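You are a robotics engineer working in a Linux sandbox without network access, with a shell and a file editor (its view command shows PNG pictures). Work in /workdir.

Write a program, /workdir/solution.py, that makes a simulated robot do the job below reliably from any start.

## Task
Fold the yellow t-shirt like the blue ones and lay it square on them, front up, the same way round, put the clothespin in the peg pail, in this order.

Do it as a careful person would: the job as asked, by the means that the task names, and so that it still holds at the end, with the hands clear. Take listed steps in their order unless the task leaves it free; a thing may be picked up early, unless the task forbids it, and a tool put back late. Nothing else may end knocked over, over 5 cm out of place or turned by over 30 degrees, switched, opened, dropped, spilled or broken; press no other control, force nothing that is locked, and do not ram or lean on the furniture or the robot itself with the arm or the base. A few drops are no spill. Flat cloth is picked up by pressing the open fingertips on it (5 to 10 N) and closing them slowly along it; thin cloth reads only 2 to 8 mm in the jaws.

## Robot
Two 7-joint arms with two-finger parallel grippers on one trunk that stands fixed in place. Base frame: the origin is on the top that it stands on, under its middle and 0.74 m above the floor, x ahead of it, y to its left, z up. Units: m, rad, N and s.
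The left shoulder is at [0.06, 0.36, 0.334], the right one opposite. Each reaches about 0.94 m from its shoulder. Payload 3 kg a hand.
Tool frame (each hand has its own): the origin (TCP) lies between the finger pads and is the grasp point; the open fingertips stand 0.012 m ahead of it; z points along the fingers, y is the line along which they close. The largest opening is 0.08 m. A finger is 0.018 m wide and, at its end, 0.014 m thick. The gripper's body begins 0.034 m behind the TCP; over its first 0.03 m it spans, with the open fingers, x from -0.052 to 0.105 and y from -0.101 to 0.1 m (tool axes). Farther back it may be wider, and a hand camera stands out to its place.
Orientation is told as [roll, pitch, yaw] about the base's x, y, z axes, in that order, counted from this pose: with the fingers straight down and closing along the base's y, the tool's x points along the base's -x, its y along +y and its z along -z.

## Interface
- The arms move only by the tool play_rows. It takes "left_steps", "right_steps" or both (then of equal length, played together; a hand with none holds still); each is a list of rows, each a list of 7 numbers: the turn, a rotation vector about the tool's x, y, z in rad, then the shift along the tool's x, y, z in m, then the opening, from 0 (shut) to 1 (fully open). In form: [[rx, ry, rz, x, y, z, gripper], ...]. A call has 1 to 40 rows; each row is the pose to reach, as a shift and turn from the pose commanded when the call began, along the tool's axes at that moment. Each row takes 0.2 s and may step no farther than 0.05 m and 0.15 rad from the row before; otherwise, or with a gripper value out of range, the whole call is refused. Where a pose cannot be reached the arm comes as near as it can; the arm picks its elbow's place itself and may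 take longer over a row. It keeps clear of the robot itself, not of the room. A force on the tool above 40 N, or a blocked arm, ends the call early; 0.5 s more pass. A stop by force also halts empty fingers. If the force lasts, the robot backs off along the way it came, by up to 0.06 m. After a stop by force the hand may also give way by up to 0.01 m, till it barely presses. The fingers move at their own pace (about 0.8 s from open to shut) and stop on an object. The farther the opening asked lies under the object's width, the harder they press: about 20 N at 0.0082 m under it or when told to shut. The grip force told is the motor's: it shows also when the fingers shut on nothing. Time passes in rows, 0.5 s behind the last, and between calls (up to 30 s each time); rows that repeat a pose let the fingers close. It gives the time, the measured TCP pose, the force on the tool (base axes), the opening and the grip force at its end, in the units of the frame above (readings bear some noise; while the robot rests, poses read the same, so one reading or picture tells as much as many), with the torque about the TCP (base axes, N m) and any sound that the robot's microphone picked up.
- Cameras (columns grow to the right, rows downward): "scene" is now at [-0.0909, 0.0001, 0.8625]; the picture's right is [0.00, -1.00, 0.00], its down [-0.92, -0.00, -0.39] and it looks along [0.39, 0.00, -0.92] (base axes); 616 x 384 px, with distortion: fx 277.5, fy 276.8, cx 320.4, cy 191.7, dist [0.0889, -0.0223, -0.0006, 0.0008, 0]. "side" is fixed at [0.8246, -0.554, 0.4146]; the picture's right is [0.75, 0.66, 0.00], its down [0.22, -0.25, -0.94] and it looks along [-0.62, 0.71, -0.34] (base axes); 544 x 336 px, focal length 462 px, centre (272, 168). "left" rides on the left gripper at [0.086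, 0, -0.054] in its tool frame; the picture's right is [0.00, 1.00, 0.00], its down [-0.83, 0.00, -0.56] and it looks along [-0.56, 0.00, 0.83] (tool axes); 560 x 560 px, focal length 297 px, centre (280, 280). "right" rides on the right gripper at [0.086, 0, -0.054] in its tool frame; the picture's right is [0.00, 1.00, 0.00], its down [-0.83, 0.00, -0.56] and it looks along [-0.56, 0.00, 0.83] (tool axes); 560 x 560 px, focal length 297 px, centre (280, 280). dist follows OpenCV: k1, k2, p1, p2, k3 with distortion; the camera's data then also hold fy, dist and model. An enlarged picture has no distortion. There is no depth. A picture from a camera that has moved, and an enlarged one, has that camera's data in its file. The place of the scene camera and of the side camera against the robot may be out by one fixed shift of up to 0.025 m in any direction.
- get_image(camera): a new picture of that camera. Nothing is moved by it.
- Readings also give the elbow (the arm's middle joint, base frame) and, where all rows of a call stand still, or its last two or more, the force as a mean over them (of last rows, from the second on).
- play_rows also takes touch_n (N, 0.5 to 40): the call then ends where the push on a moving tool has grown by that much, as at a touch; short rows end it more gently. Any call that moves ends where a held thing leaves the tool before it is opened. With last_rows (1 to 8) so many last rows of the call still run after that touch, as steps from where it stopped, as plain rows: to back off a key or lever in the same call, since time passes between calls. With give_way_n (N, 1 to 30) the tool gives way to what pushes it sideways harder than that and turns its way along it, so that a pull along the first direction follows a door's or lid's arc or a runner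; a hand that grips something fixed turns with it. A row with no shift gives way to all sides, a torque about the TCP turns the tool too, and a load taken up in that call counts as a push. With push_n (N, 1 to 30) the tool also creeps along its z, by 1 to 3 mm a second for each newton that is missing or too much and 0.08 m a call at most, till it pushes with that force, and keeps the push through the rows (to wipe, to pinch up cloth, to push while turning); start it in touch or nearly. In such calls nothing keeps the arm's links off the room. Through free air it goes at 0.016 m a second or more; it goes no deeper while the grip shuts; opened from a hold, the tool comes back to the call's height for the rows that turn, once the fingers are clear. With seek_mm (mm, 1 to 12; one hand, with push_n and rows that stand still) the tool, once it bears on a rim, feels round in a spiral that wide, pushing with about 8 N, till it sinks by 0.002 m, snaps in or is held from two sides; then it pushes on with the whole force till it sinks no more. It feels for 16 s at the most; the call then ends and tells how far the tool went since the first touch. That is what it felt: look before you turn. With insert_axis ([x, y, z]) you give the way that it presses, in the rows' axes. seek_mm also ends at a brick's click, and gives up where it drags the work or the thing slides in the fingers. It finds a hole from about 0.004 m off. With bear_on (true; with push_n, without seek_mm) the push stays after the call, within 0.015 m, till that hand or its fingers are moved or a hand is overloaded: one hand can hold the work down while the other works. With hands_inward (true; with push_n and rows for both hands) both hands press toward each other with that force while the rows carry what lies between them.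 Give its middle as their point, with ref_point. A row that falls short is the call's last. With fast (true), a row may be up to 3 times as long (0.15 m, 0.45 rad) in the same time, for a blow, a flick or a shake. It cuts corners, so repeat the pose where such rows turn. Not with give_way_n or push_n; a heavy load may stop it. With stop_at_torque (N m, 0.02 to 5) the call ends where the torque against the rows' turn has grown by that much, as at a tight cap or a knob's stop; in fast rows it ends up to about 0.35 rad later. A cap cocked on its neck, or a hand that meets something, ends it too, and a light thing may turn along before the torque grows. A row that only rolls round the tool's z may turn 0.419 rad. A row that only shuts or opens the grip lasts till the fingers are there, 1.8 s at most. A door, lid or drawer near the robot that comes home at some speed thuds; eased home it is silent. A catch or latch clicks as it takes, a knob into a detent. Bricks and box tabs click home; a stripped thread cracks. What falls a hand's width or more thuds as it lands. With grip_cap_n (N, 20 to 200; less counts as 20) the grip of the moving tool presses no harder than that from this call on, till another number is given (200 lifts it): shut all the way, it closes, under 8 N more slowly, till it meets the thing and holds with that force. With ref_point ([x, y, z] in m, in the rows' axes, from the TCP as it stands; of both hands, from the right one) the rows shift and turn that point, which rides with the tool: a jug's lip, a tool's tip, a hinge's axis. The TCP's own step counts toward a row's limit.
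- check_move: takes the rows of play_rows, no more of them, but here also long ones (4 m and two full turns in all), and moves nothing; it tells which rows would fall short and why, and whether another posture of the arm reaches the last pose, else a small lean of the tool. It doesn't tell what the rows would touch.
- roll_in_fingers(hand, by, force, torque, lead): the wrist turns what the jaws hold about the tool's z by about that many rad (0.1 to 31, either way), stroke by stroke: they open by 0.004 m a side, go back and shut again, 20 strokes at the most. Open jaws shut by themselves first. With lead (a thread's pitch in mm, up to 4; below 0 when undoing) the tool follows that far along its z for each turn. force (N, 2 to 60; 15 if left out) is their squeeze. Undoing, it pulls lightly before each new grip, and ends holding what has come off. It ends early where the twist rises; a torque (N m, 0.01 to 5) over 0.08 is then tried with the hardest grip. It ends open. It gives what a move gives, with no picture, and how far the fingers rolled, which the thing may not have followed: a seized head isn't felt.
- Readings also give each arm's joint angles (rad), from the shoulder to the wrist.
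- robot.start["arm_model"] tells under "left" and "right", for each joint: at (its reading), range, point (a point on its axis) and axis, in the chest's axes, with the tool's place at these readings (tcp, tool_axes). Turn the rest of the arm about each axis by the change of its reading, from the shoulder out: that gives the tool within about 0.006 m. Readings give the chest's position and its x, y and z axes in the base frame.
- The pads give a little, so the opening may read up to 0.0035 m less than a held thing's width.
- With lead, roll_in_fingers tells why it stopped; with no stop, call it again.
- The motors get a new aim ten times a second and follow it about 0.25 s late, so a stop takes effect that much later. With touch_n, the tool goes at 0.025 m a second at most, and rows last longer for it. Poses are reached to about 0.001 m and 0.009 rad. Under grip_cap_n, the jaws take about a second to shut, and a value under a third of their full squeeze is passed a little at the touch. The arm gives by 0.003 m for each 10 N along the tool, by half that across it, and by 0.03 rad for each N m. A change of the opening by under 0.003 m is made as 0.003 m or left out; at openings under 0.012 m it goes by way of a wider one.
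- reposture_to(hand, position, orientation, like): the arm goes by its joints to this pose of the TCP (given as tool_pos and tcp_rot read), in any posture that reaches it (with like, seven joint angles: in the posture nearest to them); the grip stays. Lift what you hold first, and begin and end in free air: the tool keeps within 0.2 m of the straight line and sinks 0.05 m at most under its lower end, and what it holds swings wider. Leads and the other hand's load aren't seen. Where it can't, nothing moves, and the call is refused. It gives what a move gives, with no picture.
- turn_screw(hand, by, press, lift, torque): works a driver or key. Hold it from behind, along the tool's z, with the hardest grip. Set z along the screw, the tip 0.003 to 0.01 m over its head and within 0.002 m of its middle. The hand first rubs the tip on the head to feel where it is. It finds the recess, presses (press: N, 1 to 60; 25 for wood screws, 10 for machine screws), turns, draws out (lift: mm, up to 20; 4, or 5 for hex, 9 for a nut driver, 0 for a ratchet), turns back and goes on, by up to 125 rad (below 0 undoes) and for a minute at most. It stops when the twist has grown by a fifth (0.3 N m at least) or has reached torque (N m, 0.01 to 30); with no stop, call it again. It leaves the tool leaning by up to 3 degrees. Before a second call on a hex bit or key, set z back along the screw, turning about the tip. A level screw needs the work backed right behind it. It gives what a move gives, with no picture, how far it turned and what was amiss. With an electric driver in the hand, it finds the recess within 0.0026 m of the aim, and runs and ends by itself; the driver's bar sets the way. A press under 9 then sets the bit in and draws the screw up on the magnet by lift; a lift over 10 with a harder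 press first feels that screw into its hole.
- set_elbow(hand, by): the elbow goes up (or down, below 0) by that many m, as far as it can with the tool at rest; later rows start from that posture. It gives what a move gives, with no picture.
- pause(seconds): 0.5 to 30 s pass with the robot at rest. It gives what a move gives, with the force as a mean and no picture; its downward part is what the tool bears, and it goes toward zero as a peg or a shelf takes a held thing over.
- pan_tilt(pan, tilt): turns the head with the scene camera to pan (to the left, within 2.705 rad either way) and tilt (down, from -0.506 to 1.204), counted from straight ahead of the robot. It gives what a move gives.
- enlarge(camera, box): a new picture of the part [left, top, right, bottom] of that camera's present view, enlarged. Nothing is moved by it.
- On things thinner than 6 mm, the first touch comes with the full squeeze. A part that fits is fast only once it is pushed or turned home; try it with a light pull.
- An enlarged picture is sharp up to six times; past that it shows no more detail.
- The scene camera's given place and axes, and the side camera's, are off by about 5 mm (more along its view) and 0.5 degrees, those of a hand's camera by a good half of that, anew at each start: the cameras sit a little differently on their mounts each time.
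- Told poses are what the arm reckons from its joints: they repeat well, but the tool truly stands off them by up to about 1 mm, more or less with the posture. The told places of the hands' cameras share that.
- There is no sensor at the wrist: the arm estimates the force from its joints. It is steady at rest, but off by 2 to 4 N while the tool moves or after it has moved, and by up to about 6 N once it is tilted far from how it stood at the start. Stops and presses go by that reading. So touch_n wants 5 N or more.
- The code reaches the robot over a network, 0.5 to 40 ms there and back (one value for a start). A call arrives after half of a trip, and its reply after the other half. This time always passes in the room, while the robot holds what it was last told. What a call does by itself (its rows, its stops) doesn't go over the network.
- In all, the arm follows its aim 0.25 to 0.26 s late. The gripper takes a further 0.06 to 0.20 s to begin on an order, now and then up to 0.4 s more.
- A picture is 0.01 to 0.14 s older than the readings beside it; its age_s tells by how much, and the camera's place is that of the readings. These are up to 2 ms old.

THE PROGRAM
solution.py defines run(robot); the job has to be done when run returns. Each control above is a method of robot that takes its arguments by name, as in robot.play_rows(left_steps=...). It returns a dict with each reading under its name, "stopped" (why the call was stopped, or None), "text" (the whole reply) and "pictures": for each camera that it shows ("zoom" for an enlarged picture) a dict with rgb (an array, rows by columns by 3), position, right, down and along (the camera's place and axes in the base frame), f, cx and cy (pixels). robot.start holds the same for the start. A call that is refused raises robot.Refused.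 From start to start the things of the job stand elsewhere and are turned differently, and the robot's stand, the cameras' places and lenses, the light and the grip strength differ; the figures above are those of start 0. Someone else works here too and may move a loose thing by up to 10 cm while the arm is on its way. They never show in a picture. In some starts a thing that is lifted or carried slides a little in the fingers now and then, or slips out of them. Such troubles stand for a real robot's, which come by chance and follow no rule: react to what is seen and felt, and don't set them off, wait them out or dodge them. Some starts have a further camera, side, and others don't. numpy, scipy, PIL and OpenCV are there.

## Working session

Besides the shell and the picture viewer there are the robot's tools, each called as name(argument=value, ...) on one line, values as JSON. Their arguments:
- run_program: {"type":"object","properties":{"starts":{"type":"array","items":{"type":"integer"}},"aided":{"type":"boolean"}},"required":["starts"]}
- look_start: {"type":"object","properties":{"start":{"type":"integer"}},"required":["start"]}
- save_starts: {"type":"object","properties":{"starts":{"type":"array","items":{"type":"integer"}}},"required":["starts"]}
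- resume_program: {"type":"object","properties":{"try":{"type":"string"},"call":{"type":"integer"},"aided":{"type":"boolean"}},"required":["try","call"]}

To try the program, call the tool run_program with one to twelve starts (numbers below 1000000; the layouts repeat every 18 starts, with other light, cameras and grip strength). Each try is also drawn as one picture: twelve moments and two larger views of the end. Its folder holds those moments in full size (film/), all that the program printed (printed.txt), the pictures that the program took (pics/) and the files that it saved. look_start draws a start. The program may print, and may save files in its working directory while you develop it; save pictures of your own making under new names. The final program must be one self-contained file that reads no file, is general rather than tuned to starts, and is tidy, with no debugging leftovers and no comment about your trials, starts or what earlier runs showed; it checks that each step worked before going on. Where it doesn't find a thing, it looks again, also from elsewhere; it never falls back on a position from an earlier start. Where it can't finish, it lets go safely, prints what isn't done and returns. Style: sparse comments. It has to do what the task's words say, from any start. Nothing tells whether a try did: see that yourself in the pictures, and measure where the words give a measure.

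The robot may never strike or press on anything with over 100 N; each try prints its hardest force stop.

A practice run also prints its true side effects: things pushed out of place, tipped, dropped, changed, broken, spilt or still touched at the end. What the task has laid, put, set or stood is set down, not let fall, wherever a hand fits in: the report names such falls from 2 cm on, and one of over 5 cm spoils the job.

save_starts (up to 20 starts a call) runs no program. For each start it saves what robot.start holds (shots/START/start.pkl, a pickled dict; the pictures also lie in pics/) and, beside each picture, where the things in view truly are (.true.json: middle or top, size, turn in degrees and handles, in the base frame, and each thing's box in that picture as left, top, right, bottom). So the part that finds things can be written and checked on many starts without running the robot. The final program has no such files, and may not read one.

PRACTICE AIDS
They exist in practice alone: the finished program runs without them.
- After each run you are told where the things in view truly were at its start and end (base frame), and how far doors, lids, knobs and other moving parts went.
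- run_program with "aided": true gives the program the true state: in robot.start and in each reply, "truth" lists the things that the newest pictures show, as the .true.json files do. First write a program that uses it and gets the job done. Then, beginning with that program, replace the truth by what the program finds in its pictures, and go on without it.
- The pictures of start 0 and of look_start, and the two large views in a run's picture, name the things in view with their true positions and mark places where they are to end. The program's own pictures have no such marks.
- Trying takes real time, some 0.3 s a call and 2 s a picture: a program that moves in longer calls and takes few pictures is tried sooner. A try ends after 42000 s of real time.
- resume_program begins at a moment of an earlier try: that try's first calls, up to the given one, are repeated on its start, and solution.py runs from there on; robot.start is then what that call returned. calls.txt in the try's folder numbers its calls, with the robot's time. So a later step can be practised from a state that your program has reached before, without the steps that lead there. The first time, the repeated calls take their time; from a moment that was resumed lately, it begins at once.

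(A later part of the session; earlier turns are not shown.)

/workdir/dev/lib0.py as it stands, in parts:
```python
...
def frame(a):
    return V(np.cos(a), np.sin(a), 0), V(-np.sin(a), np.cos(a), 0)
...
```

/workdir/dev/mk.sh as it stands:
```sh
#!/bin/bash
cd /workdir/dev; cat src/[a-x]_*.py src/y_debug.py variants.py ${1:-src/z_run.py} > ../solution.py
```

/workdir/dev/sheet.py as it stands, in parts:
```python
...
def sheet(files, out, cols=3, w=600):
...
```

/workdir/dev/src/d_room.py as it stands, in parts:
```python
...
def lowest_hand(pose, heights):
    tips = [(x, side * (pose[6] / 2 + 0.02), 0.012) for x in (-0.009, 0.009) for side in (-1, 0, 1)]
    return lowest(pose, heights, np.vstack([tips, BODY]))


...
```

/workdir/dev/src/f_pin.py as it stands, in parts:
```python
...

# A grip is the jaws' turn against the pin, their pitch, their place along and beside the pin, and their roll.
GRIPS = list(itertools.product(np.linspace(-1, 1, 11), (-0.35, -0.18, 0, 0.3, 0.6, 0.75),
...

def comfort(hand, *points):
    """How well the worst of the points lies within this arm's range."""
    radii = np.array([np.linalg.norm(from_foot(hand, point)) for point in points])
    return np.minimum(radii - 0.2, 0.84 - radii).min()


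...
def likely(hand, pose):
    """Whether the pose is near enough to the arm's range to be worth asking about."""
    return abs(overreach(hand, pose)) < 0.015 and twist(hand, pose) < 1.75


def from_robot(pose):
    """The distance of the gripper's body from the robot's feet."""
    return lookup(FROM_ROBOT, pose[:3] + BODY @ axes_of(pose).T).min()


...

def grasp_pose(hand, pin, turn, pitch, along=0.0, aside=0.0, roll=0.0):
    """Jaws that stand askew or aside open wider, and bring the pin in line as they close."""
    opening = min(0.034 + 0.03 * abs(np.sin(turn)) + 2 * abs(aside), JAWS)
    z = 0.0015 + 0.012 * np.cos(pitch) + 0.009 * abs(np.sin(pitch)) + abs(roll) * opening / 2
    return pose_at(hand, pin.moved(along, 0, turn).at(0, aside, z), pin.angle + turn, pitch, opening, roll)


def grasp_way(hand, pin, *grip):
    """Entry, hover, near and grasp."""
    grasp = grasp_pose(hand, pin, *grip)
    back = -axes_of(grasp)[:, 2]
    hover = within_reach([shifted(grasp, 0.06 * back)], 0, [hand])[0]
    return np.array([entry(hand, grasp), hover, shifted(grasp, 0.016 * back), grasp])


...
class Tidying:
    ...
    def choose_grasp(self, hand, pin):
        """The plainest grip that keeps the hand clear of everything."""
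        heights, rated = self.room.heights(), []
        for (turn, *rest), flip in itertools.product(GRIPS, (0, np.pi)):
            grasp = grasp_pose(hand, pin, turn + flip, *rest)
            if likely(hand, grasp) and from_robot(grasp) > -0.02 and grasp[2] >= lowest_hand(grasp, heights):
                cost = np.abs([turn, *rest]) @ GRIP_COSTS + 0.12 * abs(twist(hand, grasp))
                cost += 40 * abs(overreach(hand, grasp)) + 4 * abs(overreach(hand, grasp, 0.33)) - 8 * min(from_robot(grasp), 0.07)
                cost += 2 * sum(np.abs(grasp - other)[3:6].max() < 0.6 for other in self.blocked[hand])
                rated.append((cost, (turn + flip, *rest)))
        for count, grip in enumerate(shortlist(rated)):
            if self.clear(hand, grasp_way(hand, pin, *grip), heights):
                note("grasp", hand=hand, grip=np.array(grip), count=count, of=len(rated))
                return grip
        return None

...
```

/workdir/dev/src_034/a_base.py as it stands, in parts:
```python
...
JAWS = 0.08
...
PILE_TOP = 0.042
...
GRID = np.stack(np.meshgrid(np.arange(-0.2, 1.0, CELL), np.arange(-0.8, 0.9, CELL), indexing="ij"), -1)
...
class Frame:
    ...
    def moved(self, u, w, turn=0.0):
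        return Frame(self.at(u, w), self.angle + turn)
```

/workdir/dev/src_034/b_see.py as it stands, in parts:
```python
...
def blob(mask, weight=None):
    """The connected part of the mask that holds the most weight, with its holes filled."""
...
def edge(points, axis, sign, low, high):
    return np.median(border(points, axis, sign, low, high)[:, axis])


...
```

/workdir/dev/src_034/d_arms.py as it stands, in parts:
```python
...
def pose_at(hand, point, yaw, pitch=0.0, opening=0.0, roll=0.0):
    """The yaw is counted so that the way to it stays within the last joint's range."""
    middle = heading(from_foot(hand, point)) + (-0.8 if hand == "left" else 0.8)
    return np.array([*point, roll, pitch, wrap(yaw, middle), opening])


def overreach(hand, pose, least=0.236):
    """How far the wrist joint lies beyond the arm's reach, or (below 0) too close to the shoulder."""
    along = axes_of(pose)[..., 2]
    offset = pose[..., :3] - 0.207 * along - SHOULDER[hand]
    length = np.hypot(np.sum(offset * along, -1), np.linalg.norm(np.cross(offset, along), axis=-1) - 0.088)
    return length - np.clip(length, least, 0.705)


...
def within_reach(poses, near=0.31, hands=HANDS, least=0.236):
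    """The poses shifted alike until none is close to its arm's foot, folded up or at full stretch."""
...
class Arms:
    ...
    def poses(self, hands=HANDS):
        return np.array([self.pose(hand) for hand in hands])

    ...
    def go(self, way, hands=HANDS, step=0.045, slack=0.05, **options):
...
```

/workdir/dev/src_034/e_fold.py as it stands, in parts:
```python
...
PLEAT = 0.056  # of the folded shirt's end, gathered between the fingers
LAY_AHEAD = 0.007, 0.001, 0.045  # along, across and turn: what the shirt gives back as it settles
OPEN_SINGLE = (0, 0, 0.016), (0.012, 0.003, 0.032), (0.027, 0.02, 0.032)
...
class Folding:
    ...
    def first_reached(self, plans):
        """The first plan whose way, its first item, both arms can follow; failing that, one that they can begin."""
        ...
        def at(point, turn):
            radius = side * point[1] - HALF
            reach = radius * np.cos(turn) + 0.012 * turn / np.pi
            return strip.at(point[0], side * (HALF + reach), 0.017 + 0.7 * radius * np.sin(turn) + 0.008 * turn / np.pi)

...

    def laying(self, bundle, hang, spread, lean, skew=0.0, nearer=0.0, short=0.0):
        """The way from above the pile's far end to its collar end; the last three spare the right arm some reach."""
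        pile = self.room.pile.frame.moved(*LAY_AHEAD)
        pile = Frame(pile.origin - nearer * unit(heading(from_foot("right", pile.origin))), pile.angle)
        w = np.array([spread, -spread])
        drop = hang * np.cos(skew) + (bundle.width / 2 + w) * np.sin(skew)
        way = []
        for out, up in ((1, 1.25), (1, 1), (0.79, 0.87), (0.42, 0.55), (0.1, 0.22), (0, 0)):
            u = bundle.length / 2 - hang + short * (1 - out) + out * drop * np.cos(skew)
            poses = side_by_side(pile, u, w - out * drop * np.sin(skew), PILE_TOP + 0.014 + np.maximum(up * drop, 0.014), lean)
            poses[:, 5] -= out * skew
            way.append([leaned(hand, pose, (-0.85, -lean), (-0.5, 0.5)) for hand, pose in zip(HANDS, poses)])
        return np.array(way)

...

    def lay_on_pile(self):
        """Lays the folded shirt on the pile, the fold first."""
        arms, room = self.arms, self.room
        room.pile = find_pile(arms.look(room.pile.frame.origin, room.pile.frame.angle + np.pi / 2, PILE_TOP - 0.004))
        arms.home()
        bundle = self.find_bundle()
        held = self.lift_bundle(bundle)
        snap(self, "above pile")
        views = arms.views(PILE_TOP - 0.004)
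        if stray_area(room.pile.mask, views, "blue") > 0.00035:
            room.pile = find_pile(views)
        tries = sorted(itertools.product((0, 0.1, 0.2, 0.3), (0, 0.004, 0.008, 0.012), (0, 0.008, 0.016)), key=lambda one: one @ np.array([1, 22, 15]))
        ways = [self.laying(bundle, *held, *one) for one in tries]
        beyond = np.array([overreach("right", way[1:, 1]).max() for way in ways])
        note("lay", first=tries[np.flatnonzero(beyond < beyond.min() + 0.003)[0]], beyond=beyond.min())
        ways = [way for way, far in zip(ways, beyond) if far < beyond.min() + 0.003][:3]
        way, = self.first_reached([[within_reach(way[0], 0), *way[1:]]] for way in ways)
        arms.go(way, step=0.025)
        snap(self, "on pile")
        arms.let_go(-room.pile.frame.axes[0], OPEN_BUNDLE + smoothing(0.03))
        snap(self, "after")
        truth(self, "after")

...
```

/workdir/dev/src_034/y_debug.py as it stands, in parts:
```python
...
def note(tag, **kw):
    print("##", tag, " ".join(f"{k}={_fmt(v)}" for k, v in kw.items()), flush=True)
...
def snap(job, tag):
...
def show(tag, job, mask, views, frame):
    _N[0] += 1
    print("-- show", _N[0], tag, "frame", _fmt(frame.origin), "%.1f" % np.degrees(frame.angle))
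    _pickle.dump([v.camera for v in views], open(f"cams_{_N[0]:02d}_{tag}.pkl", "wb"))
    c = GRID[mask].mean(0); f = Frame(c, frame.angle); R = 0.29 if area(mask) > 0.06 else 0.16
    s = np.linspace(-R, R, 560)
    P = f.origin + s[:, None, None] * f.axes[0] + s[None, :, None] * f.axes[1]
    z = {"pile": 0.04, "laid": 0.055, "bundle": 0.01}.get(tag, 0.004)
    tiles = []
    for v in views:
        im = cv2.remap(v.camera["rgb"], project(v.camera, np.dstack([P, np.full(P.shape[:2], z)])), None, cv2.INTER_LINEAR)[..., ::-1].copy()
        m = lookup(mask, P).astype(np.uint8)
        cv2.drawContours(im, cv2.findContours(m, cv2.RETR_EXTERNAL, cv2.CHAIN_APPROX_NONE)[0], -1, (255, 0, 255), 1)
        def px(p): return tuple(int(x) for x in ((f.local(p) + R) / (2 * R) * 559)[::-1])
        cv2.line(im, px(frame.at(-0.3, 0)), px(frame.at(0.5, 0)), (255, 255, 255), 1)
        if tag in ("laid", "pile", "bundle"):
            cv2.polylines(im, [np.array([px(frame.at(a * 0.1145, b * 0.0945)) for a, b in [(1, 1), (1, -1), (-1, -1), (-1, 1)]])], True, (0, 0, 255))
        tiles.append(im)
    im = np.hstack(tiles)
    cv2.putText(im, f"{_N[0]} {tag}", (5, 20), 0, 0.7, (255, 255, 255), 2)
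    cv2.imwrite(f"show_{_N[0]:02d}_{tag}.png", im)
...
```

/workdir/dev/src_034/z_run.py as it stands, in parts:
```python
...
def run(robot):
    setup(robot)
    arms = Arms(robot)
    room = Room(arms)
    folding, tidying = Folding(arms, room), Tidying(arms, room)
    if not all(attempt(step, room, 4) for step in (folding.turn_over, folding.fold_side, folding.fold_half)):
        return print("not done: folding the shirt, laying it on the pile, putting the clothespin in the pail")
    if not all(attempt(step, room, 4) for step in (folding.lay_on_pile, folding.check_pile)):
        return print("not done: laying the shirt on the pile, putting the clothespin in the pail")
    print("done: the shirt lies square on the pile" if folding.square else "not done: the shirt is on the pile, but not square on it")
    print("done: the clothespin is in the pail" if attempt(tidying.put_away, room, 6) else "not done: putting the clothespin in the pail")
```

```bash
cd /workdir/dev; python3 - <<'E'
s=open('src/f_pin.py').read()
def rep(a,b):
    global s
    assert s.count(a)==1,(s.count(a),a); s=s.replace(a,b)
a=s.index('# A grip is'); b=s.index('\n\ndef comfort')
s=s[:a]+'''# A grip is the jaws' turn against the pin, their pitch, and their place along and beside the pin.
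GRIPS = np.linspace(-1, 1, 11), (-0.35, -0.18, 0, 0.3, 0.6, 0.75), (-0.024, 0, 0.024), (-0.02, -0.01, 0, 0.01, 0.02)
GRIP_COSTS = 1, 0.3, 10, 20
'''+s[b:]
a=s.index('def grasp_pose'); b=s.index('def grasp_way')
s=s[:a]+'''def grasp_pose(hand, pin, turn, pitch, along=0.0, aside=0.0):
    """Jaws that stand askew or aside open wider, and bring the pin in line as they close."""
    opening = 0.034 + 0.03 * abs(np.sin(turn)) + 1.6 * abs(aside)
    z = 0.0015 + 0.012 * np.cos(pitch) + 0.009 * abs(np.sin(pitch))
    return pose_at(hand, pin.moved(along, 0, turn).at(0, aside, z), pin.angle + turn, pitch, opening)


'''+s[b:]
rep("for (turn, *rest), flip in itertools.product(GRIPS, (0, np.pi)):","for flip, turn, *rest in itertools.product((0, np.pi), *GRIPS):")
rep("if likely(hand, grasp) and from_robot(grasp) > -0.02 and","if grasp[6] < JAWS and likely(hand, grasp) and from_robot(grasp) > -0.02 and")
open('src/f_pin.py','w').write(s)
s=open('src/d_room.py').read()
rep("pose[6] / 2 + 0.02)","pose[6] / 2 + 0.018)")
open('src/d_room.py','w').write(s)

s=open('src/e_fold.py').read()
rep("LAY_AHEAD = 0.007, 0.001, 0.045","LAY_AHEAD = 0.007, 0.001, 0.03")
rep('''    def laying(self, bundle, hang, spread, lean, skew=0.0, nearer=0.0, short=0.0):
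''','''    def laying(self, bundle, hang, spread, lean, turn=0.0, skew=0.0, nearer=0.0, short=0.0):
''')
rep('''        pile = self.room.pile.frame.moved(*LAY_AHEAD)
''','''        back = bundle.length / 2 - hang
        pile = self.room.pile.frame.moved(*LAY_AHEAD).moved(back, 0, turn).moved(-back, 0)
''')
rep("u = bundle.length / 2 - hang + short","u = back + short")
rep('''    def lay_on_pile(self):''','''    def way_down(self, bundle, held, turn):
        """The plainest way of laying that the arms can follow."""
        tries = sorted(itertools.product((0, 0.1, 0.2, 0.3), (0, 0.004, 0.008, 0.012), (0, 0.008, 0.016)), key=lambda one: one @ np.array([1, 22, 15]))
        ways = [self.laying(bundle, *held, turn, *one) for one in tries]
        beyond = np.array([overreach("right", way[1:, 1]).max() for way in ways])
        note("lay", first=tries[np.flatnonzero(beyond < beyond.min() + 0.003)[0]], beyond=beyond.min(), turn=turn)
        ways = [way for way, far in zip(ways, beyond) if far < beyond.min() + 0.003][:3]
        return self.first_reached([[within_reach(way[0], 0), *way[1:]]] for way in ways)[0]

    def askew(self, bundle, last):
        """The turn that the half-laid shirt will have on the pile once the hands are at their last poses."""
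        pile, middles, weights = self.room.pile, [], []
        local, far = pile.frame.local(GRID), pile.length / 2 - 0.04
        views = self.arms.views(PILE_TOP + 0.004)
        for view, sign in zip(views, (1, -1)):
            with suppress(Failed):
                side = edge(local[blob(view.cloth & (np.abs(local) < 0.14).all(-1))], 1, sign, far - 0.02, far + 0.02)
                sight = view.camera["position"] - pile.frame.at(far, side, PILE_TOP)
                middles.append(side - sign * bundle.width / 2)
                weights.append(sight[2] ** 2 / (sight @ sight))
        hands = pile.frame.local(last).mean(0)
        turn = (np.average(middles, weights=weights) - hands[1]) / (far - hands[0]) if middles else 0.0
        show("landed", self, pile.mask, views, pile.frame)
        note("landed", middles=np.array(middles), weights=np.array(weights), hands=hands, turn=np.degrees(turn))
        return turn if abs(turn) < 0.3 else 0.0

    def lay_on_pile(self):''')
a=s.index('''        tries = sorted(itertools.product((0, 0.1''',s.index('def lay_on_pile')); b=s.index('''        snap(self, "on pile")''')
s=s[:a]+'''        turn = 0.0
        for tries_left in (2, 1, 0):
            way = self.way_down(bundle, held, turn)
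            arms.go(way[:4], step=0.025)
            error = self.askew(bundle, way[-1])
            if abs(error) < 0.03 + 0.01 * (2 - tries_left) or not tries_left:
                break
            arms.go(way[2::-1], step=0.03)
            turn -= 0.8 * error
        arms.go(way[4:], step=0.025)
'''+s[b:]
open('src/e_fold.py','w').write(s)
s=open('src/y_debug.py').read()
rep('"laid": 0.055,','"laid": 0.055, "landed": 0.046,')
rep('if tag in ("laid",','if tag in ("landed", "laid",')
open('src/y_debug.py','w').write(s)
E
echo 'VARIANTS = [dict(COLLAR_LANDS=0.05, PLEAT=0.056)]' > variants.py; sed -i 's/room, 6)/room, 8)/' src/z_run.py; ./mk.sh; time TAGS="grasp lay" python3 mock.py 0 7 10 11 5
```

```text
## lay first=(0, 0, 0) beyond=0.000 turn=0.000
## grasp hand=right grip=[0.0, -0.18, 0.0, 0.0] count=1 of=286
0 times [29.1, 13.9, 19.1, 26.8, 1.7, 26.2]
## lay first=(0.1, 0.004, 0) beyond=0.000 turn=0.000
## grasp hand=left grip=[0.0, 0.0, 0.0, -0.01] count=0 of=263
7 times [30.5, 22.7, 24.5, 36.6, 6.1, 27.2]
     7 ('put_away', 'left', np.float64(0.219), np.float64(0.307), -84, [0.28, 0.57, 0.12, 0.0, 0.0, 2.21])
## lay first=(0, 0.012, 0.016) beyond=0.002 turn=0.000
## grasp hand=left grip=[2.942, 0.75, 0.0, -0.02] count=3 of=118
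10 times [28.3, 13.7, 18.9, 32.2, 2.3, 28.8]
     2 ('lay_on_pile', 'right', np.float64(0.719), np.float64(0.912), -30, [0.49, 0.44, 0.09, 0.36, -0.84, 0.56])
## lay first=(0.2, 0.008, 0) beyond=0.000 turn=0.000
## grasp hand=left grip=[0.0, 0.75, 0.0, 0.0] count=0 of=527
11 times [31.3, 22.7, 24.5, 37.6, 6.1, 27.2]
## lay first=(0, 0, 0) beyond=0.000 turn=0.000
## grasp hand=right grip=[-0.6, -0.35, 0.0, 0.0] count=0 of=48
5 times [28.9, 13.7, 19.1, 27.2, 1.7, 26.4]
real	0m29.338s
user	0m28.638s
sys	0m1.347s
```

run_program(starts=[54,57,59,61,62,64,65,70], aided=true)

```text
start 54: the program ran to its end; ended at 188 s after 176 calls; force stops 0; side effects: none; picture: runs/038_start54/film.png
truly, at the start (base frame, m): small yellow t-shirt middle [0.354, -0.155, 0.002], its own corners (two of the hem, then the upper outer ends) [[0.605, -0.291, 0.002], [0.563, 0.039, 0.002], [0.208, 0.081, 0.003], [0.272, -0.419, 0.003]], the middle of its top edge [0.153, -0.18, 0.002], 100% lying open; clothespin middle [0.006, 0.215, 0.005], turned -131.0 degrees; peg pail middle [0.199, 0.224, 0.043], turned 154.0 degrees; small folded blue t-shirt middle [0.488, 0.245, 0.031], turned 86.0 degrees; small folded blue t-shirt middle [0.478, 0.246, 0.01], turned 83.0 degrees
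truly, at the end (base frame, m): small yellow t-shirt middle [0.5, 0.241, 0.054], its own corners (two of the hem, then the upper outer ends) [[0.406, 0.231, 0.051], [0.409, 0.27, 0.05], [0.461, 0.175, 0.056], [0.498, 0.278, 0.05]], the middle of its top edge [0.395, 0.232, 0.044], 26% lying open; clothespin middle [0.201, 0.219, 0.009], turned -60.0 degrees; peg pail middle [0.199, 0.224, 0.043], turned 154.0 degrees; small folded blue t-shirt middle [0.488, 0.245, 0.031], turned 86.0 degrees; small folded blue t-shirt middle [0.478, 0.246, 0.01], turned 83.0 degrees

start 57: the program ran to its end; ended at 178 s after 156 calls; force stops 0; side effects: none; picture: runs/038_start57/film.png
truly, at the start (base frame, m): small yellow t-shirt middle [0.374, -0.154, 0.002], its own corners (two of the hem, then the upper outer ends) [[0.576, -0.356, 0.002], [0.629, -0.027, 0.002], [0.301, 0.113, 0.003], [0.22, -0.385, 0.003]], the middle of its top edge [0.174, -0.122, 0.002], 100% lying open; clothespin middle [0.002, 0.194, 0.005], turned 46.0 degrees; peg pail middle [0.248, 0.343, 0.043], turned 65.0 degrees; small folded blue t-shirt middle [0.515, 0.28, 0.031], turned 81.0 degrees; small folded blue t-shirt middle [0.505, 0.284, 0.01], turned 79.0 degrees
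truly, at the end (base frame, m): small yellow t-shirt middle [0.526, 0.279, 0.054], its own corners (two of the hem, then the upper outer ends) [[0.429, 0.274, 0.054], [0.431, 0.31, 0.048], [0.482, 0.213, 0.056], [0.538, 0.315, 0.05]], the middle of its top edge [0.418, 0.28, 0.044], 25% lying open; clothespin middle [0.252, 0.343, 0.009], turned 150.0 degrees; peg pail middle [0.248, 0.343, 0.043], turned 65.0 degrees; small folded blue t-shirt middle [0.515, 0.28, 0.031], turned 81.0 degrees; small folded blue t-shirt middle [0.505, 0.284, 0.01], turned 79.0 degrees

start 59: the program ran to its end; ended at 193 s after 151 calls; force stops 0; side effects: none; picture: runs/038_start59/film.png
truly, at the start (base frame, m): small yellow t-shirt middle [0.36, -0.145, 0.002], its own corners (two of the hem, then the upper outer ends) [[0.613, -0.277, 0.002], [0.566, 0.053, 0.002], [0.211, 0.089, 0.003], [0.282, -0.411, 0.003]], the middle of its top edge [0.159, -0.173, 0.002], 100% lying open; clothespin middle [0.077, 0.225, 0.005], turned 90.0 degrees; peg pail middle [0.209, 0.248, 0.043], turned -83.0 degrees; small folded blue t-shirt middle [0.496, 0.315, 0.031], turned 76.0 degrees; small folded blue t-shirt middle [0.487, 0.315, 0.01], turned 74.0 degrees
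truly, at the end (base frame, m): small yellow t-shirt middle [0.508, 0.306, 0.054], its own corners (two of the hem, then the upper outer ends) [[0.41, 0.308, 0.052], [0.421, 0.332, 0.055], [0.461, 0.254, 0.055], [0.52, 0.34, 0.05]], the middle of its top edge [0.403, 0.329, 0.046], 25% lying open; clothespin middle [0.219, 0.249, 0.01], turned 110.0 degrees; peg pail middle [0.209, 0.248, 0.043], turned -83.0 degrees; small folded blue t-shirt middle [0.496, 0.315, 0.031], turned 76.0 degrees; small folded blue t-shirt middle [0.487, 0.315, 0.01], turned 74.0 degrees

start 61: the program ran to its end; ended at 217 s after 181 calls; force stops 0; side effects: none; picture: runs/038_start61/film.png
truly, at the start (base frame, m): small yellow t-shirt middle [0.339, 0.109, 0.002], its own corners (two of the hem, then the upper outer ends) [[0.408, -0.168, 0.002], [0.623, 0.086, 0.002], [0.414, 0.375, 0.003], [0.089, -0.01, 0.003]], the middle of its top edge [0.184, 0.24, 0.002], 100% lying open; clothespin middle [0.219, 0.595, 0.005], turned 127.0 degrees; peg pail middle [0.41, 0.525, 0.043], turned -109.0 degrees; small folded blue t-shirt middle [0.703, 0.369, 0.031], turned 57.0 degrees
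truly, at the end (base frame, m): small yellow t-shirt middle [0.703, 0.361, 0.055], its own corners (two of the hem, then the upper outer ends) [[0.613, 0.408, 0.047], [0.637, 0.427, 0.052], [0.655, 0.325, 0.05], [0.716, 0.435, 0.059]], the middle of its top edge [0.615, 0.415, 0.048], 24% lying open; clothespin middle [0.405, 0.518, 0.009], turned 45.0 degrees; peg pail middle [0.41, 0.525, 0.043], turned -109.0 degrees; small folded blue t-shirt middle [0.703, 0.369, 0.031], turned 57.0 degrees; small folded blue t-shirt middle [0.687, 0.368, 0.01], turned 54.0 degrees

start 62: the program ran to its end; ended at 188 s after 150 calls; force stops 0; side effects: none; picture: runs/038_start62/film.png
truly, at the start (base frame, m): small yellow t-shirt middle [0.385, -0.174, 0.002], its own corners (two of the hem, then the upper outer ends) [[0.623, -0.331, 0.002], [0.609, 0.002, 0.002], [0.26, 0.073, 0.003], [0.281, -0.431, 0.003]], the middle of its top edge [0.182, -0.183, 0.002], 100% lying open; clothespin middle [0.126, 0.07, 0.005], turned -74.0 degrees; peg pail middle [0.231, 0.306, 0.043], turned -82.0 degrees; small folded blue t-shirt middle [0.48, 0.317, 0.031], turned 62.0 degrees; small folded blue t-shirt middle [0.471, 0.313, 0.01], turned 59.0 degrees
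truly, at the end (base frame, m): small yellow t-shirt middle [0.508, 0.326, 0.058], its own corners (two of the hem, then the upper outer ends) [[0.553, 0.375, 0.044], [0.449, 0.377, 0.043], [0.447, 0.277, 0.055], [0.46, 0.241, 0.046]], the middle of its top edge [0.393, 0.36, 0.043], 26% lying open; clothespin middle [0.236, 0.305, 0.009], turned -32.0 degrees; peg pail middle [0.231, 0.306, 0.043], turned -82.0 degrees; small folded blue t-shirt middle [0.48, 0.317, 0.031], turned 62.0 degrees; small folded blue t-shirt middle [0.471, 0.313, 0.01], turned 59.0 degrees

start 64: the program ran to its end; ended at 185 s after 151 calls; force stops 0; side effects: none; picture: runs/038_start64/film.png
truly, at the start (base frame, m): small yellow t-shirt middle [0.339, 0.105, 0.002], its own corners (two of the hem, then the upper outer ends) [[0.385, -0.177, 0.002], [0.621, 0.058, 0.002], [0.437, 0.364, 0.003], [0.08, 0.008, 0.003]], the middle of its top edge [0.196, 0.248, 0.002], 100% lying open; clothespin middle [0.298, 0.483, 0.005], turned -27.0 degrees; peg pail middle [0.406, 0.596, 0.043], turned 78.0 degrees; small folded blue t-shirt middle [0.604, 0.413, 0.031], turned 30.0 degrees; small folded blue t-shirt middle [0.598, 0.42, 0.01], turned 28.0 degrees
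truly, at the end (base frame, m): small yellow t-shirt middle [0.606, 0.389, 0.054], its own corners (two of the hem, then the upper outer ends) [[0.54, 0.455, 0.047], [0.582, 0.465, 0.052], [0.552, 0.394, 0.05], [0.654, 0.446, 0.06]], the middle of its top edge [0.563, 0.477, 0.043], 25% lying open; clothespin middle [0.409, 0.575, 0.009], turned 7.0 degrees; peg pail middle [0.406, 0.596, 0.043], turned 78.0 degrees; small folded blue t-shirt middle [0.604, 0.413, 0.031], turned 30.0 degrees; small folded blue t-shirt middle [0.598, 0.42, 0.01], turned 28.0 degrees

start 65: the program ran to its end; ended at 193 s after 161 calls; force stops 0; side effects: none; picture: runs/038_start65/film.png
truly, at the start (base frame, m): small yellow t-shirt middle [0.317, 0.119, 0.002], its own corners (two of the hem, then the upper outer ends) [[0.393, -0.156, 0.002], [0.602, 0.103, 0.002], [0.387, 0.387, 0.003], [0.07, -0.006, 0.003]], the middle of its top edge [0.16, 0.246, 0.002], 100% lying open; clothespin middle [0.28, 0.48, 0.005], turned 73.0 degrees; peg pail middle [0.493, 0.562, 0.043], turned 46.0 degrees
truly, at the end (base frame, m): small yellow t-shirt middle [0.676, 0.391, 0.055], its own corners (two of the hem, then the upper outer ends) [[0.601, 0.407, 0.048], [0.608, 0.452, 0.05], [0.666, 0.364, 0.049], [0.677, 0.462, 0.056]], the middle of its top edge [0.587, 0.441, 0.043], 26% lying open; clothespin middle [0.487, 0.568, 0.009], turned 27.0 degrees; peg pail middle [0.493, 0.562, 0.043], turned 46.0 degrees; small folded blue t-shirt middle [0.683, 0.401, 0.031], turned 67.0 degrees; small folded blue t-shirt middle [0.672, 0.401, 0.01], turned 64.0 degrees

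start 70: the program ran to its end; ended at 192 s after 159 calls; force stops 0; side effects: none; picture: runs/038_start70/film.png
truly, at the start (base frame, m): small yellow t-shirt middle [0.318, 0.074, 0.002], its own corners (two of the hem, then the upper outer ends) [[0.374, -0.206, 0.002], [0.601, 0.037, 0.002], [0.406, 0.336, 0.003], [0.062, -0.033, 0.003]], the middle of its top edge [0.17, 0.212, 0.002], 100% lying open; clothespin middle [0.202, 0.533, 0.005], turned -102.0 degrees; peg pail middle [0.479, 0.499, 0.043], turned 33.0 degrees
truly, at the end (base frame, m): small yellow t-shirt middle [0.712, 0.321, 0.055], its own corners (two of the hem, then the upper outer ends) [[0.636, 0.368, 0.049], [0.643, 0.377, 0.047], [0.676, 0.29, 0.05], [0.727, 0.4, 0.057]], the middle of its top edge [0.641, 0.387, 0.043], 23% lying open; clothespin middle [0.48, 0.506, 0.01], turned -162.0 degrees; peg pail middle [0.479, 0.499, 0.043], turned 33.0 degrees; small folded blue t-shirt middle [0.707, 0.327, 0.031], turned 53.0 degrees; small folded blue t-shirt middle [0.692, 0.328, 0.01], turned 51.0 degrees
```

```bash
cd /workdir/runs; for d in 038_start*; do echo "== $d"; grep "## lay \|## landed\|## laid\|## grasp\|^done\|^not done\|^[a-z ]*: " $d/log.txt | cut -c1-150; done
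```

```text
== 038_start54
## lay first=(0, 0, 0) beyond=0.000 turn=0.000
## landed middles=[0.011, 0.02] weights=[0.728, 0.629] hands=[-0.058, -0.001] turn=7.523
## lay first=(0, 0, 0) beyond=0.000 turn=-0.105
## landed middles=[-0.003, 0.009] weights=[0.753, 0.611] hands=[-0.058, -0.001] turn=1.569
## laid length=0.213 width=0.185 off=[0.002, -0.0] turn=2.251 pile=[0.211, 0.187] corner=0.007 square=True
done: the shirt lies square on the pile
## grasp hand=right grip=[0.4, -0.18, 0.0, -0.02] count=24 of=131
done: the clothespin is in the pail
== 038_start57
## lay first=(0, 0, 0) beyond=0.000 turn=0.000
## landed middles=[-0.003, 0.019] weights=[0.666, 0.628] hands=[-0.058, -0.001] turn=4.174
## lay first=(0, 0, 0) beyond=0.000 turn=-0.058
## landed middles=[-0.011, 0.011] weights=[0.678, 0.621] hands=[-0.058, -0.001] turn=0.332
## laid length=0.211 width=0.179 off=[0.002, 0.005] turn=2.067 pile=[0.21, 0.185] corner=0.012 square=True
done: the shirt lies square on the pile
## grasp hand=right grip=[0.0, 0.0, 0.0, -0.01] count=1 of=305
done: the clothespin is in the pail
== 038_start59
## lay first=(0, 0, 0) beyond=0.000 turn=0.000
## landed middles=[-0.008, 0.0] weights=[0.652, 0.707] hands=[-0.059, -0.001] turn=-1.134
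## laid length=0.217 width=0.183 off=[0.004, -0.002] turn=-0.139 pile=[0.212, 0.186] corner=0.007 square=True
done: the shirt lies square on the pile
## grasp hand=right grip=[-0.4, -0.35, -0.024, 0.0] count=0 of=39
done: the clothespin is in the pail
== 038_start61
## lay first=(0.1, 0, 0) beyond=0.000 turn=0.000
## landed middles=[-0.007, -0.005] weights=[0.723, 0.512] hands=[-0.062, -0.001] turn=-2.410
## lay first=(0.1, 0.004, 0) beyond=0.000 turn=0.034
## landed middles=[-0.008, -0.005] weights=[0.71, 0.518] hands=[-0.063, -0.005] turn=-0.770
## laid length=0.217 width=0.186 off=[-0.003, 0.0] turn=-0.398 pile=[0.216, 0.19] corner=0.005 square=True
done: the shirt lies square on the pile
## grasp hand=left grip=[0.0, 0.0, 0.0, -0.01] count=0 of=332
put away: a move was stopped: stopped in row 18 (left hand): the held thing left the tool; the commanded pose is now the measured one
## grasp hand=left grip=[-0.2, 0.0, 0.0, -0.02] count=1 of=379
done: the clothespin is in the pail
== 038_start62
## lay first=(0, 0, 0) beyond=0.000 turn=0.000
## landed middles=[0.04, 0.045] weights=[0.797, 0.53] hands=[-0.065, -0.001] turn=18.896
## laid length=0.233 width=0.191 off=[0.002, 0.019] turn=11.408 pile=[0.212, 0.188] corner=0.042 square=False
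not done: the shirt is on the pile, but not square on it
## grasp hand=right grip=[0.2, 0.0, 0.0, 0.0] count=0 of=592
done: the clothespin is in the pail
== 038_start64
## lay first=(0, 0.012, 0.008) beyond=0.000 turn=0.000
## landed middles=[-0.011, -0.007] weights=[0.703, 0.664] hands=[-0.05, -0.012] turn=1.313
## laid length=0.219 width=0.185 off=[0.011, -0.007] turn=0.157 pile=[0.211, 0.188] corner=0.016 square=True
done: the shirt lies square on the pile
## grasp hand=left grip=[2.942, 0.75, 0.0, -0.02] count=3 of=128
done: the clothespin is in the pail
== 038_start65
## lay first=(0.2, 0.004, 0) beyond=0.000 turn=0.000
## landed middles=[-0.016, -0.013] weights=[0.769, 0.46] hands=[-0.06, -0.005] turn=-4.708
## lay first=(0.3, 0.004, 0) beyond=0.000 turn=0.066
## landed middles=[-0.018, -0.011] weights=[0.785, 0.452] hands=[-0.06, -0.005] turn=-4.874
## lay first=(0.3, 0.012, 0) beyond=0.005 turn=0.134
## landed middles=[-0.012, -0.007] weights=[0.787, 0.452] hands=[-0.062, -0.012] turn=1.020
## laid length=0.211 width=0.186 off=[-0.012, -0.009] turn=0.945 pile=[0.213, 0.186] corner=0.014 square=True
done: the shirt lies square on the pile
## grasp hand=left grip=[0.0, 0.75, 0.0, 0.0] count=0 of=550
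done: the clothespin is in the pail
== 038_start70
## lay first=(0, 0, 0) beyond=0.000 turn=0.000
## landed middles=[-0.001, 0.016] weights=[0.647, 0.516] hands=[-0.058, -0.001] turn=3.494
## lay first=(0, 0, 0) beyond=0.000 turn=-0.049
## landed middles=[-0.007, 0.009] weights=[0.65, 0.544] hands=[-0.058, -0.001] turn=0.442
## laid length=0.206 width=0.176 off=[0.001, 0.002] turn=-0.425 pile=[0.212, 0.185] corner=0.007 square=True
done: the shirt lies square on the pile
## grasp hand=left grip=[-0.4, 0.75, 0.0, 0.0] count=3 of=177
## grasp hand=left grip=[-0.4, 0.75, 0.0, -0.01] count=0 of=126
done: the clothespin is in the pail
```

```bash
cd /workdir/runs/038_start62; ls *.png; sed -n '/show 5 strip/,/snap 1[67] done/p' log.txt | grep -v "## check\|plan3" | cut -c1-175 | tail -62; python3 - <<'E'
import cv2,numpy as np,glob
F=[f for f in sorted(glob.glob('s[nh]*_*.png'),key=lambda f:int(f.split('_')[1])) if 7<=int(f.split('_')[1])<=17]
T=[cv2.imread(f) for f in F]; T=[cv2.resize(t,(t.shape[1]*336//t.shape[0],336)) for t in T]
W=max(t.shape[1] for t in T); T=[np.pad(t,((0,0),(0,W-t.shape[1]),(0,0))) for t in T]; T+=[T[0]*0]*(len(T)%2)
cv2.imwrite('/workdir/pics/sheet.png',np.vstack([np.hstack(T[i:i+2]) for i in range(0,len(T),2)]))
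E
```

```text
film.png
show_01_shirt.png
show_03_turned.png
show_05_strip.png
show_08_bundle.png
show_13_landed.png
show_16_laid.png
snap_02_pinched.png
snap_04_pinched.png
snap_06_pinched.png
snap_07_half_over.png
snap_09_folded.png
snap_10_pinched.png
snap_11_peel.png
snap_12_above_pile.png
snap_14_on_pile.png
snap_15_after.png
snap_17_done.png
snap_18_pin_grasped.png
snap_19_over_pail.png
t=109.6 wall=2265 rows=0 stop=None
    l [0.56, 0.36, 0.33, -0.002, 0.002, 0.002]  F [-1.0, 1.0, 0.0] op 0.036 q [-0.08, -0.14, 0.07, 2.23, 0.01, 1.05, -0.01] e [0.1, 0.36, 0.66]
    r [0.4, 0.172, 0.352, 0.004, -0.003, 1.073]  F [0.0, -3.0, -1.0] op 0.036 q [0.65, 0.26, 0.39, 1.7, -0.1, 1.2, -0.01] e [0.16, -0.24, 0.62]
t=111.3 wall=2271 rows=0 stop=None
    l [0.56, 0.36, 0.33, -0.002, 0.002, 0.0]  F [-2.0, -1.0, -0.0] op 0.036 q [-0.08, -0.14, 0.07, 2.23, 0.01, 1.05, -0.01] e [0.1, 0.36, 0.66]
    r [0.538, -0.213, 0.33, 0.0, 0.004, 0.302]  F [1.0, 0.0, -1.0] op 0.036 q [0.25, -0.14, 0.05, 2.23, 0.01, 1.05, -0.01] e [0.1, -0.35, 0.66]
t=115.9 wall=2285 rows=20 stop=None
    l [0.428, 0.151, 0.349, -0.004, 0.005, -2.187]  err 0.001/0.00 F [-0.0, -1.0, -0.0] op 0.036 q [0.41, -0.39, 0.1, 2.43, 0.04, 1.1, -1.7] e [0.02, 0.37, 0.66]
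    r [0.244, -0.109, 0.349, -0.002, -0.001, 0.953]  err 0.002/0.00 F [3.0, -0.0, -1.0] op 0.036 q [0.67, -0.81, 0.24, 2.72, 0.18, 1.22, -0.18] e [-0.09, -0.45, 0.61]
-- show 8 bundle frame [0.332, 0.018] 327.2
-- snap 9 folded
## bundle length=0.220 width=0.177 red=53.760
t=118.1 wall=2299 rows=6 stop=None
    l [0.377, 0.114, 0.187, 0.124, -0.279, -2.143]  err 0.001/0.00 F [-1.0, 0.0, -0.0] op 0.056 q [0.63, -0.21, 0.0, 2.77, 0.58, 0.51, -1.99] e [0.07, 0.35, 0.66]
    r [0.3, -0.003, 0.188, -0.12, -0.278, 1.0]  err 0.000/0.00 F [2.0, -2.0, -0.0] op 0.056 q [0.42, -0.19, 0.6, 2.8, -0.08, 0.23, 0.11] e [0.05, -0.32, 0.66]
t=119.8 wall=2305 rows=4 stop=None
    l [0.322, 0.099, 0.079, 0.12, -0.284, -2.142]  err 0.001/0.00 F [-1.0, -1.0, 1.0] op 0.056 q [0.77, 0.11, 0.11, 2.76, 1.29, 0.23, -2.51] e [0.14, 0.27, 0.64]
    r [0.248, -0.018, 0.078, -0.124, -0.286, 0.997]  err 0.001/0.01 F [2.0, 1.0, 0.0] op 0.056 q [0.08, 0.26, 0.8, 2.68, -1.68, 0.27, 1.5] e [0.19, -0.29, 0.62]
## moved? stray=0.960
t=121.2 wall=2329 rows=3 stop=None
    l [0.299, 0.123, 0.027, 0.117, -0.278, -2.143]  err 0.001/0.00 F [-1.0, -0.0, 1.0] op 0.056 q [0.75, 0.29, 0.13, 2.7, 1.79, 0.19, -3.02] e [0.17, 0.24, 0.61]
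    r [0.222, 0.005, 0.028, -0.115, -0.278, 0.993]  err 0.001/0.01 F [-1.0, -2.0, 3.0] op 0.056 q [0.2, 0.52, 0.77, 2.58, -1.87, 0.44, 1.7] e [0.25, -0.26, 0.58]
t=124.0 wall=2464 rows=0 stop=None
    l [0.322, 0.105, 0.019, 0.124, -0.279, -2.143]  F [-1.0, -1.0, 5.0] op 0.0066 q [0.74, 0.35, 0.13, 2.62, 1.72, 0.19, -2.97] e [0.19, 0.23, 0.6]
    r [0.247, -0.008, 0.02, -0.115, -0.278, 0.996]  F [-2.0, -1.0, 3.0] op 0.0042 q [0.15, 0.53, 0.72, 2.57, -1.94, 0.42, 1.68] e [0.26, -0.27, 0.58]
-- snap 10 pinched
t=125.7 wall=2549 rows=4 stop=None
    l [0.358, 0.084, 0.109, 0.396, -0.275, -2.143]  err 0.001/0.00 F [-2.0, -0.0, -1.0] op 0.0059 q [0.77, 0.1, 0.1, 2.63, 2.03, 0.13, -3.22] e [0.14, 0.27, 0.64]
    r [0.283, -0.034, 0.109, -0.403, -0.281, 1.002]  err 0.001/0.00 F [-0.0, 0.0, -2.0] op 0.0042 q [0.13, 0.07, 0.84, 2.72, -1.41, 0.45, 1.35] e [0.13, -0.29, 0.65]
## peel seen=13.680 cloth=0.000 table=13.680
## peel seen=13.320 cloth=0.000 table=13.000
-- snap 11 peel
t=128.1 wall=2663 rows=7 stop=None
    l [0.437, 0.035, 0.29, 0.284, -0.284, -2.143]  err 0.001/0.00 F [-2.0, -1.0, 0.0] op 0.0059 q [0.56, -0.21, 0.12, 2.52, 0.51, 0.57, -1.81] e [0.07, 0.34, 0.66]
    r [0.361, -0.084, 0.29, -0.279, -0.279, 0.995]  err 0.000/0.00 F [1.0, 0.0, -0.0] op 0.0042 q [0.63, -0.52, 0.16, 2.8, -0.27, 0.54, 0.04] e [-0.02, -0.4, 0.65]
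t=131.4 wall=2795 rows=10 stop=None
    l [0.618, 0.321, 0.283, -0.005, -0.279, -2.035]  err 0.003/0.00 F [-1.0, -1.0, -0.0] op 0.0053 q [0.22, 0.16, -0.23, 1.98, 0.31, 1.16, -2.19] e [0.19, 0.35, 0.63]
    r [0.554, 0.198, 0.284, 0.0, -0.283, 1.107]  err 0.000/0.00 F [0.0, -1.0, -1.0] op 0.0042 q [0.66, 0.52, 0.21, 1.55, -0.04, 0.8, -0.26] e [0.23, -0.21, 0.57]
-- snap 12 above pile
## moved? stray=0.000
## lay first=(0, 0, 0) beyond=0.000 turn=0.000
t=135.2 wall=2953 rows=9 stop=None
    l [0.523, 0.371, 0.156, 0.0, -0.281, -2.037]  err 0.001/0.00 F [-2.0, -2.0, 0.0] op 0.0053 q [0.16, 0.12, -0.24, 2.4, 0.37, 0.8, -2.41] e [0.18, 0.36, 0.64]
    r [0.459, 0.245, 0.156, 0.0, -0.283, 1.107]  err 0.001/0.00 F [0.0, 0.0, 2.0] op 0.0042 q [0.83, 0.63, 0.18, 1.72, -0.12, 0.51, -0.06] e [0.22, -0.17, 0.54]
-- show 13 landed frame [0.48, 0.312] 331.7
## landed middles=[0.04, 0.045] weights=[0.797, 0.53] hands=[-0.065, -0.001] turn=18.896
t=137.3 wall=3043 rows=6 stop=None
    l [0.453, 0.405, 0.069, 0.002, -0.281, -2.037]  err 0.001/0.00 F [0.0, -1.0, 1.0] op 0.0053 q [0.09, 0.22, -0.22, 2.59, 0.54, 0.56, -2.66] e [0.21, 0.37, 0.63]
    r [0.391, 0.279, 0.071, -0.003, -0.275, 1.108]  err 0.001/0.00 F [0.0, -0.0, -0.0] op 0.0042 q [1.0, 0.78, 0.09, 1.71, -0.15, 0.38, 0.09] e [0.2, -0.12, 0.5]
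-- snap 14 on pile
t=141.1 wall=3155 rows=15 stop=None
    l [0.449, 0.407, 0.17, 0.005, -0.279, -2.033]  err 0.000/0.00 F [-2.0, -2.0, 1.0] op 0.0777 q [0.1, -0.09, -0.3, 2.62, 0.28, 0.79, -2.44] e [0.11, 0.38, 0.66]
    r [0.388, 0.281, 0.17, -0.002, -0.27, 1.106]  err 0.001/0.00 F [-0.0, 1.0, 0.0] op 0.0773 q [0.98, 0.6, 0.13, 1.74, -0.13, 0.54, 0.07] e [0.19, -0.15, 0.55]
-- snap 15 after
## truth after {'name': 'small yellow t-shirt', 'centre': [0.508, 0.326, 0.058], 'corners': [[0.619, 0.359, 0.072], [0.42, 0.429, 0.05], [0.362, 0.285, 0.058], [0.533, 0.222, 
## truth after {'name': 'small folded blue t-shirt', 'centre': [0.48, 0.317, 0.031], 'size': [0.189, 0.229, 0.021], 'yaw': 62.0, 'tilt': 0, 'foot_top_z': [0.021, 0.042]}
## truth after {'name': 'small folded blue t-shirt', 'centre': [0.471, 0.313, 0.01], 'size': [0.189, 0.229, 0.021], 'yaw': 59.0, 'tilt': 0, 'foot_top_z': [-0.002, 0.022]}
t=143.2 wall=3166 rows=6 stop=None
    l [0.557, 0.453, 0.35, -0.002, -0.002, -2.07]  err 0.001/0.01 F [-0.0, -2.0, -1.0] op 0.0357 q [0.07, -0.14, -0.25, 2.18, -0.04, 1.1, -2.23] e [0.1, 0.38, 0.66]
    r [0.404, 0.171, 0.35, 0.0, -0.009, 1.082]  err 0.000/0.01 F [2.0, 0.0, -2.0] op 0.0353 q [0.85, 0.24, 0.16, 1.71, -0.04, 1.18, -0.06] e [0.15, -0.23, 0.62]
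-- show 16 laid frame [0.48, 0.312] 331.7
-- snap 17 done
```

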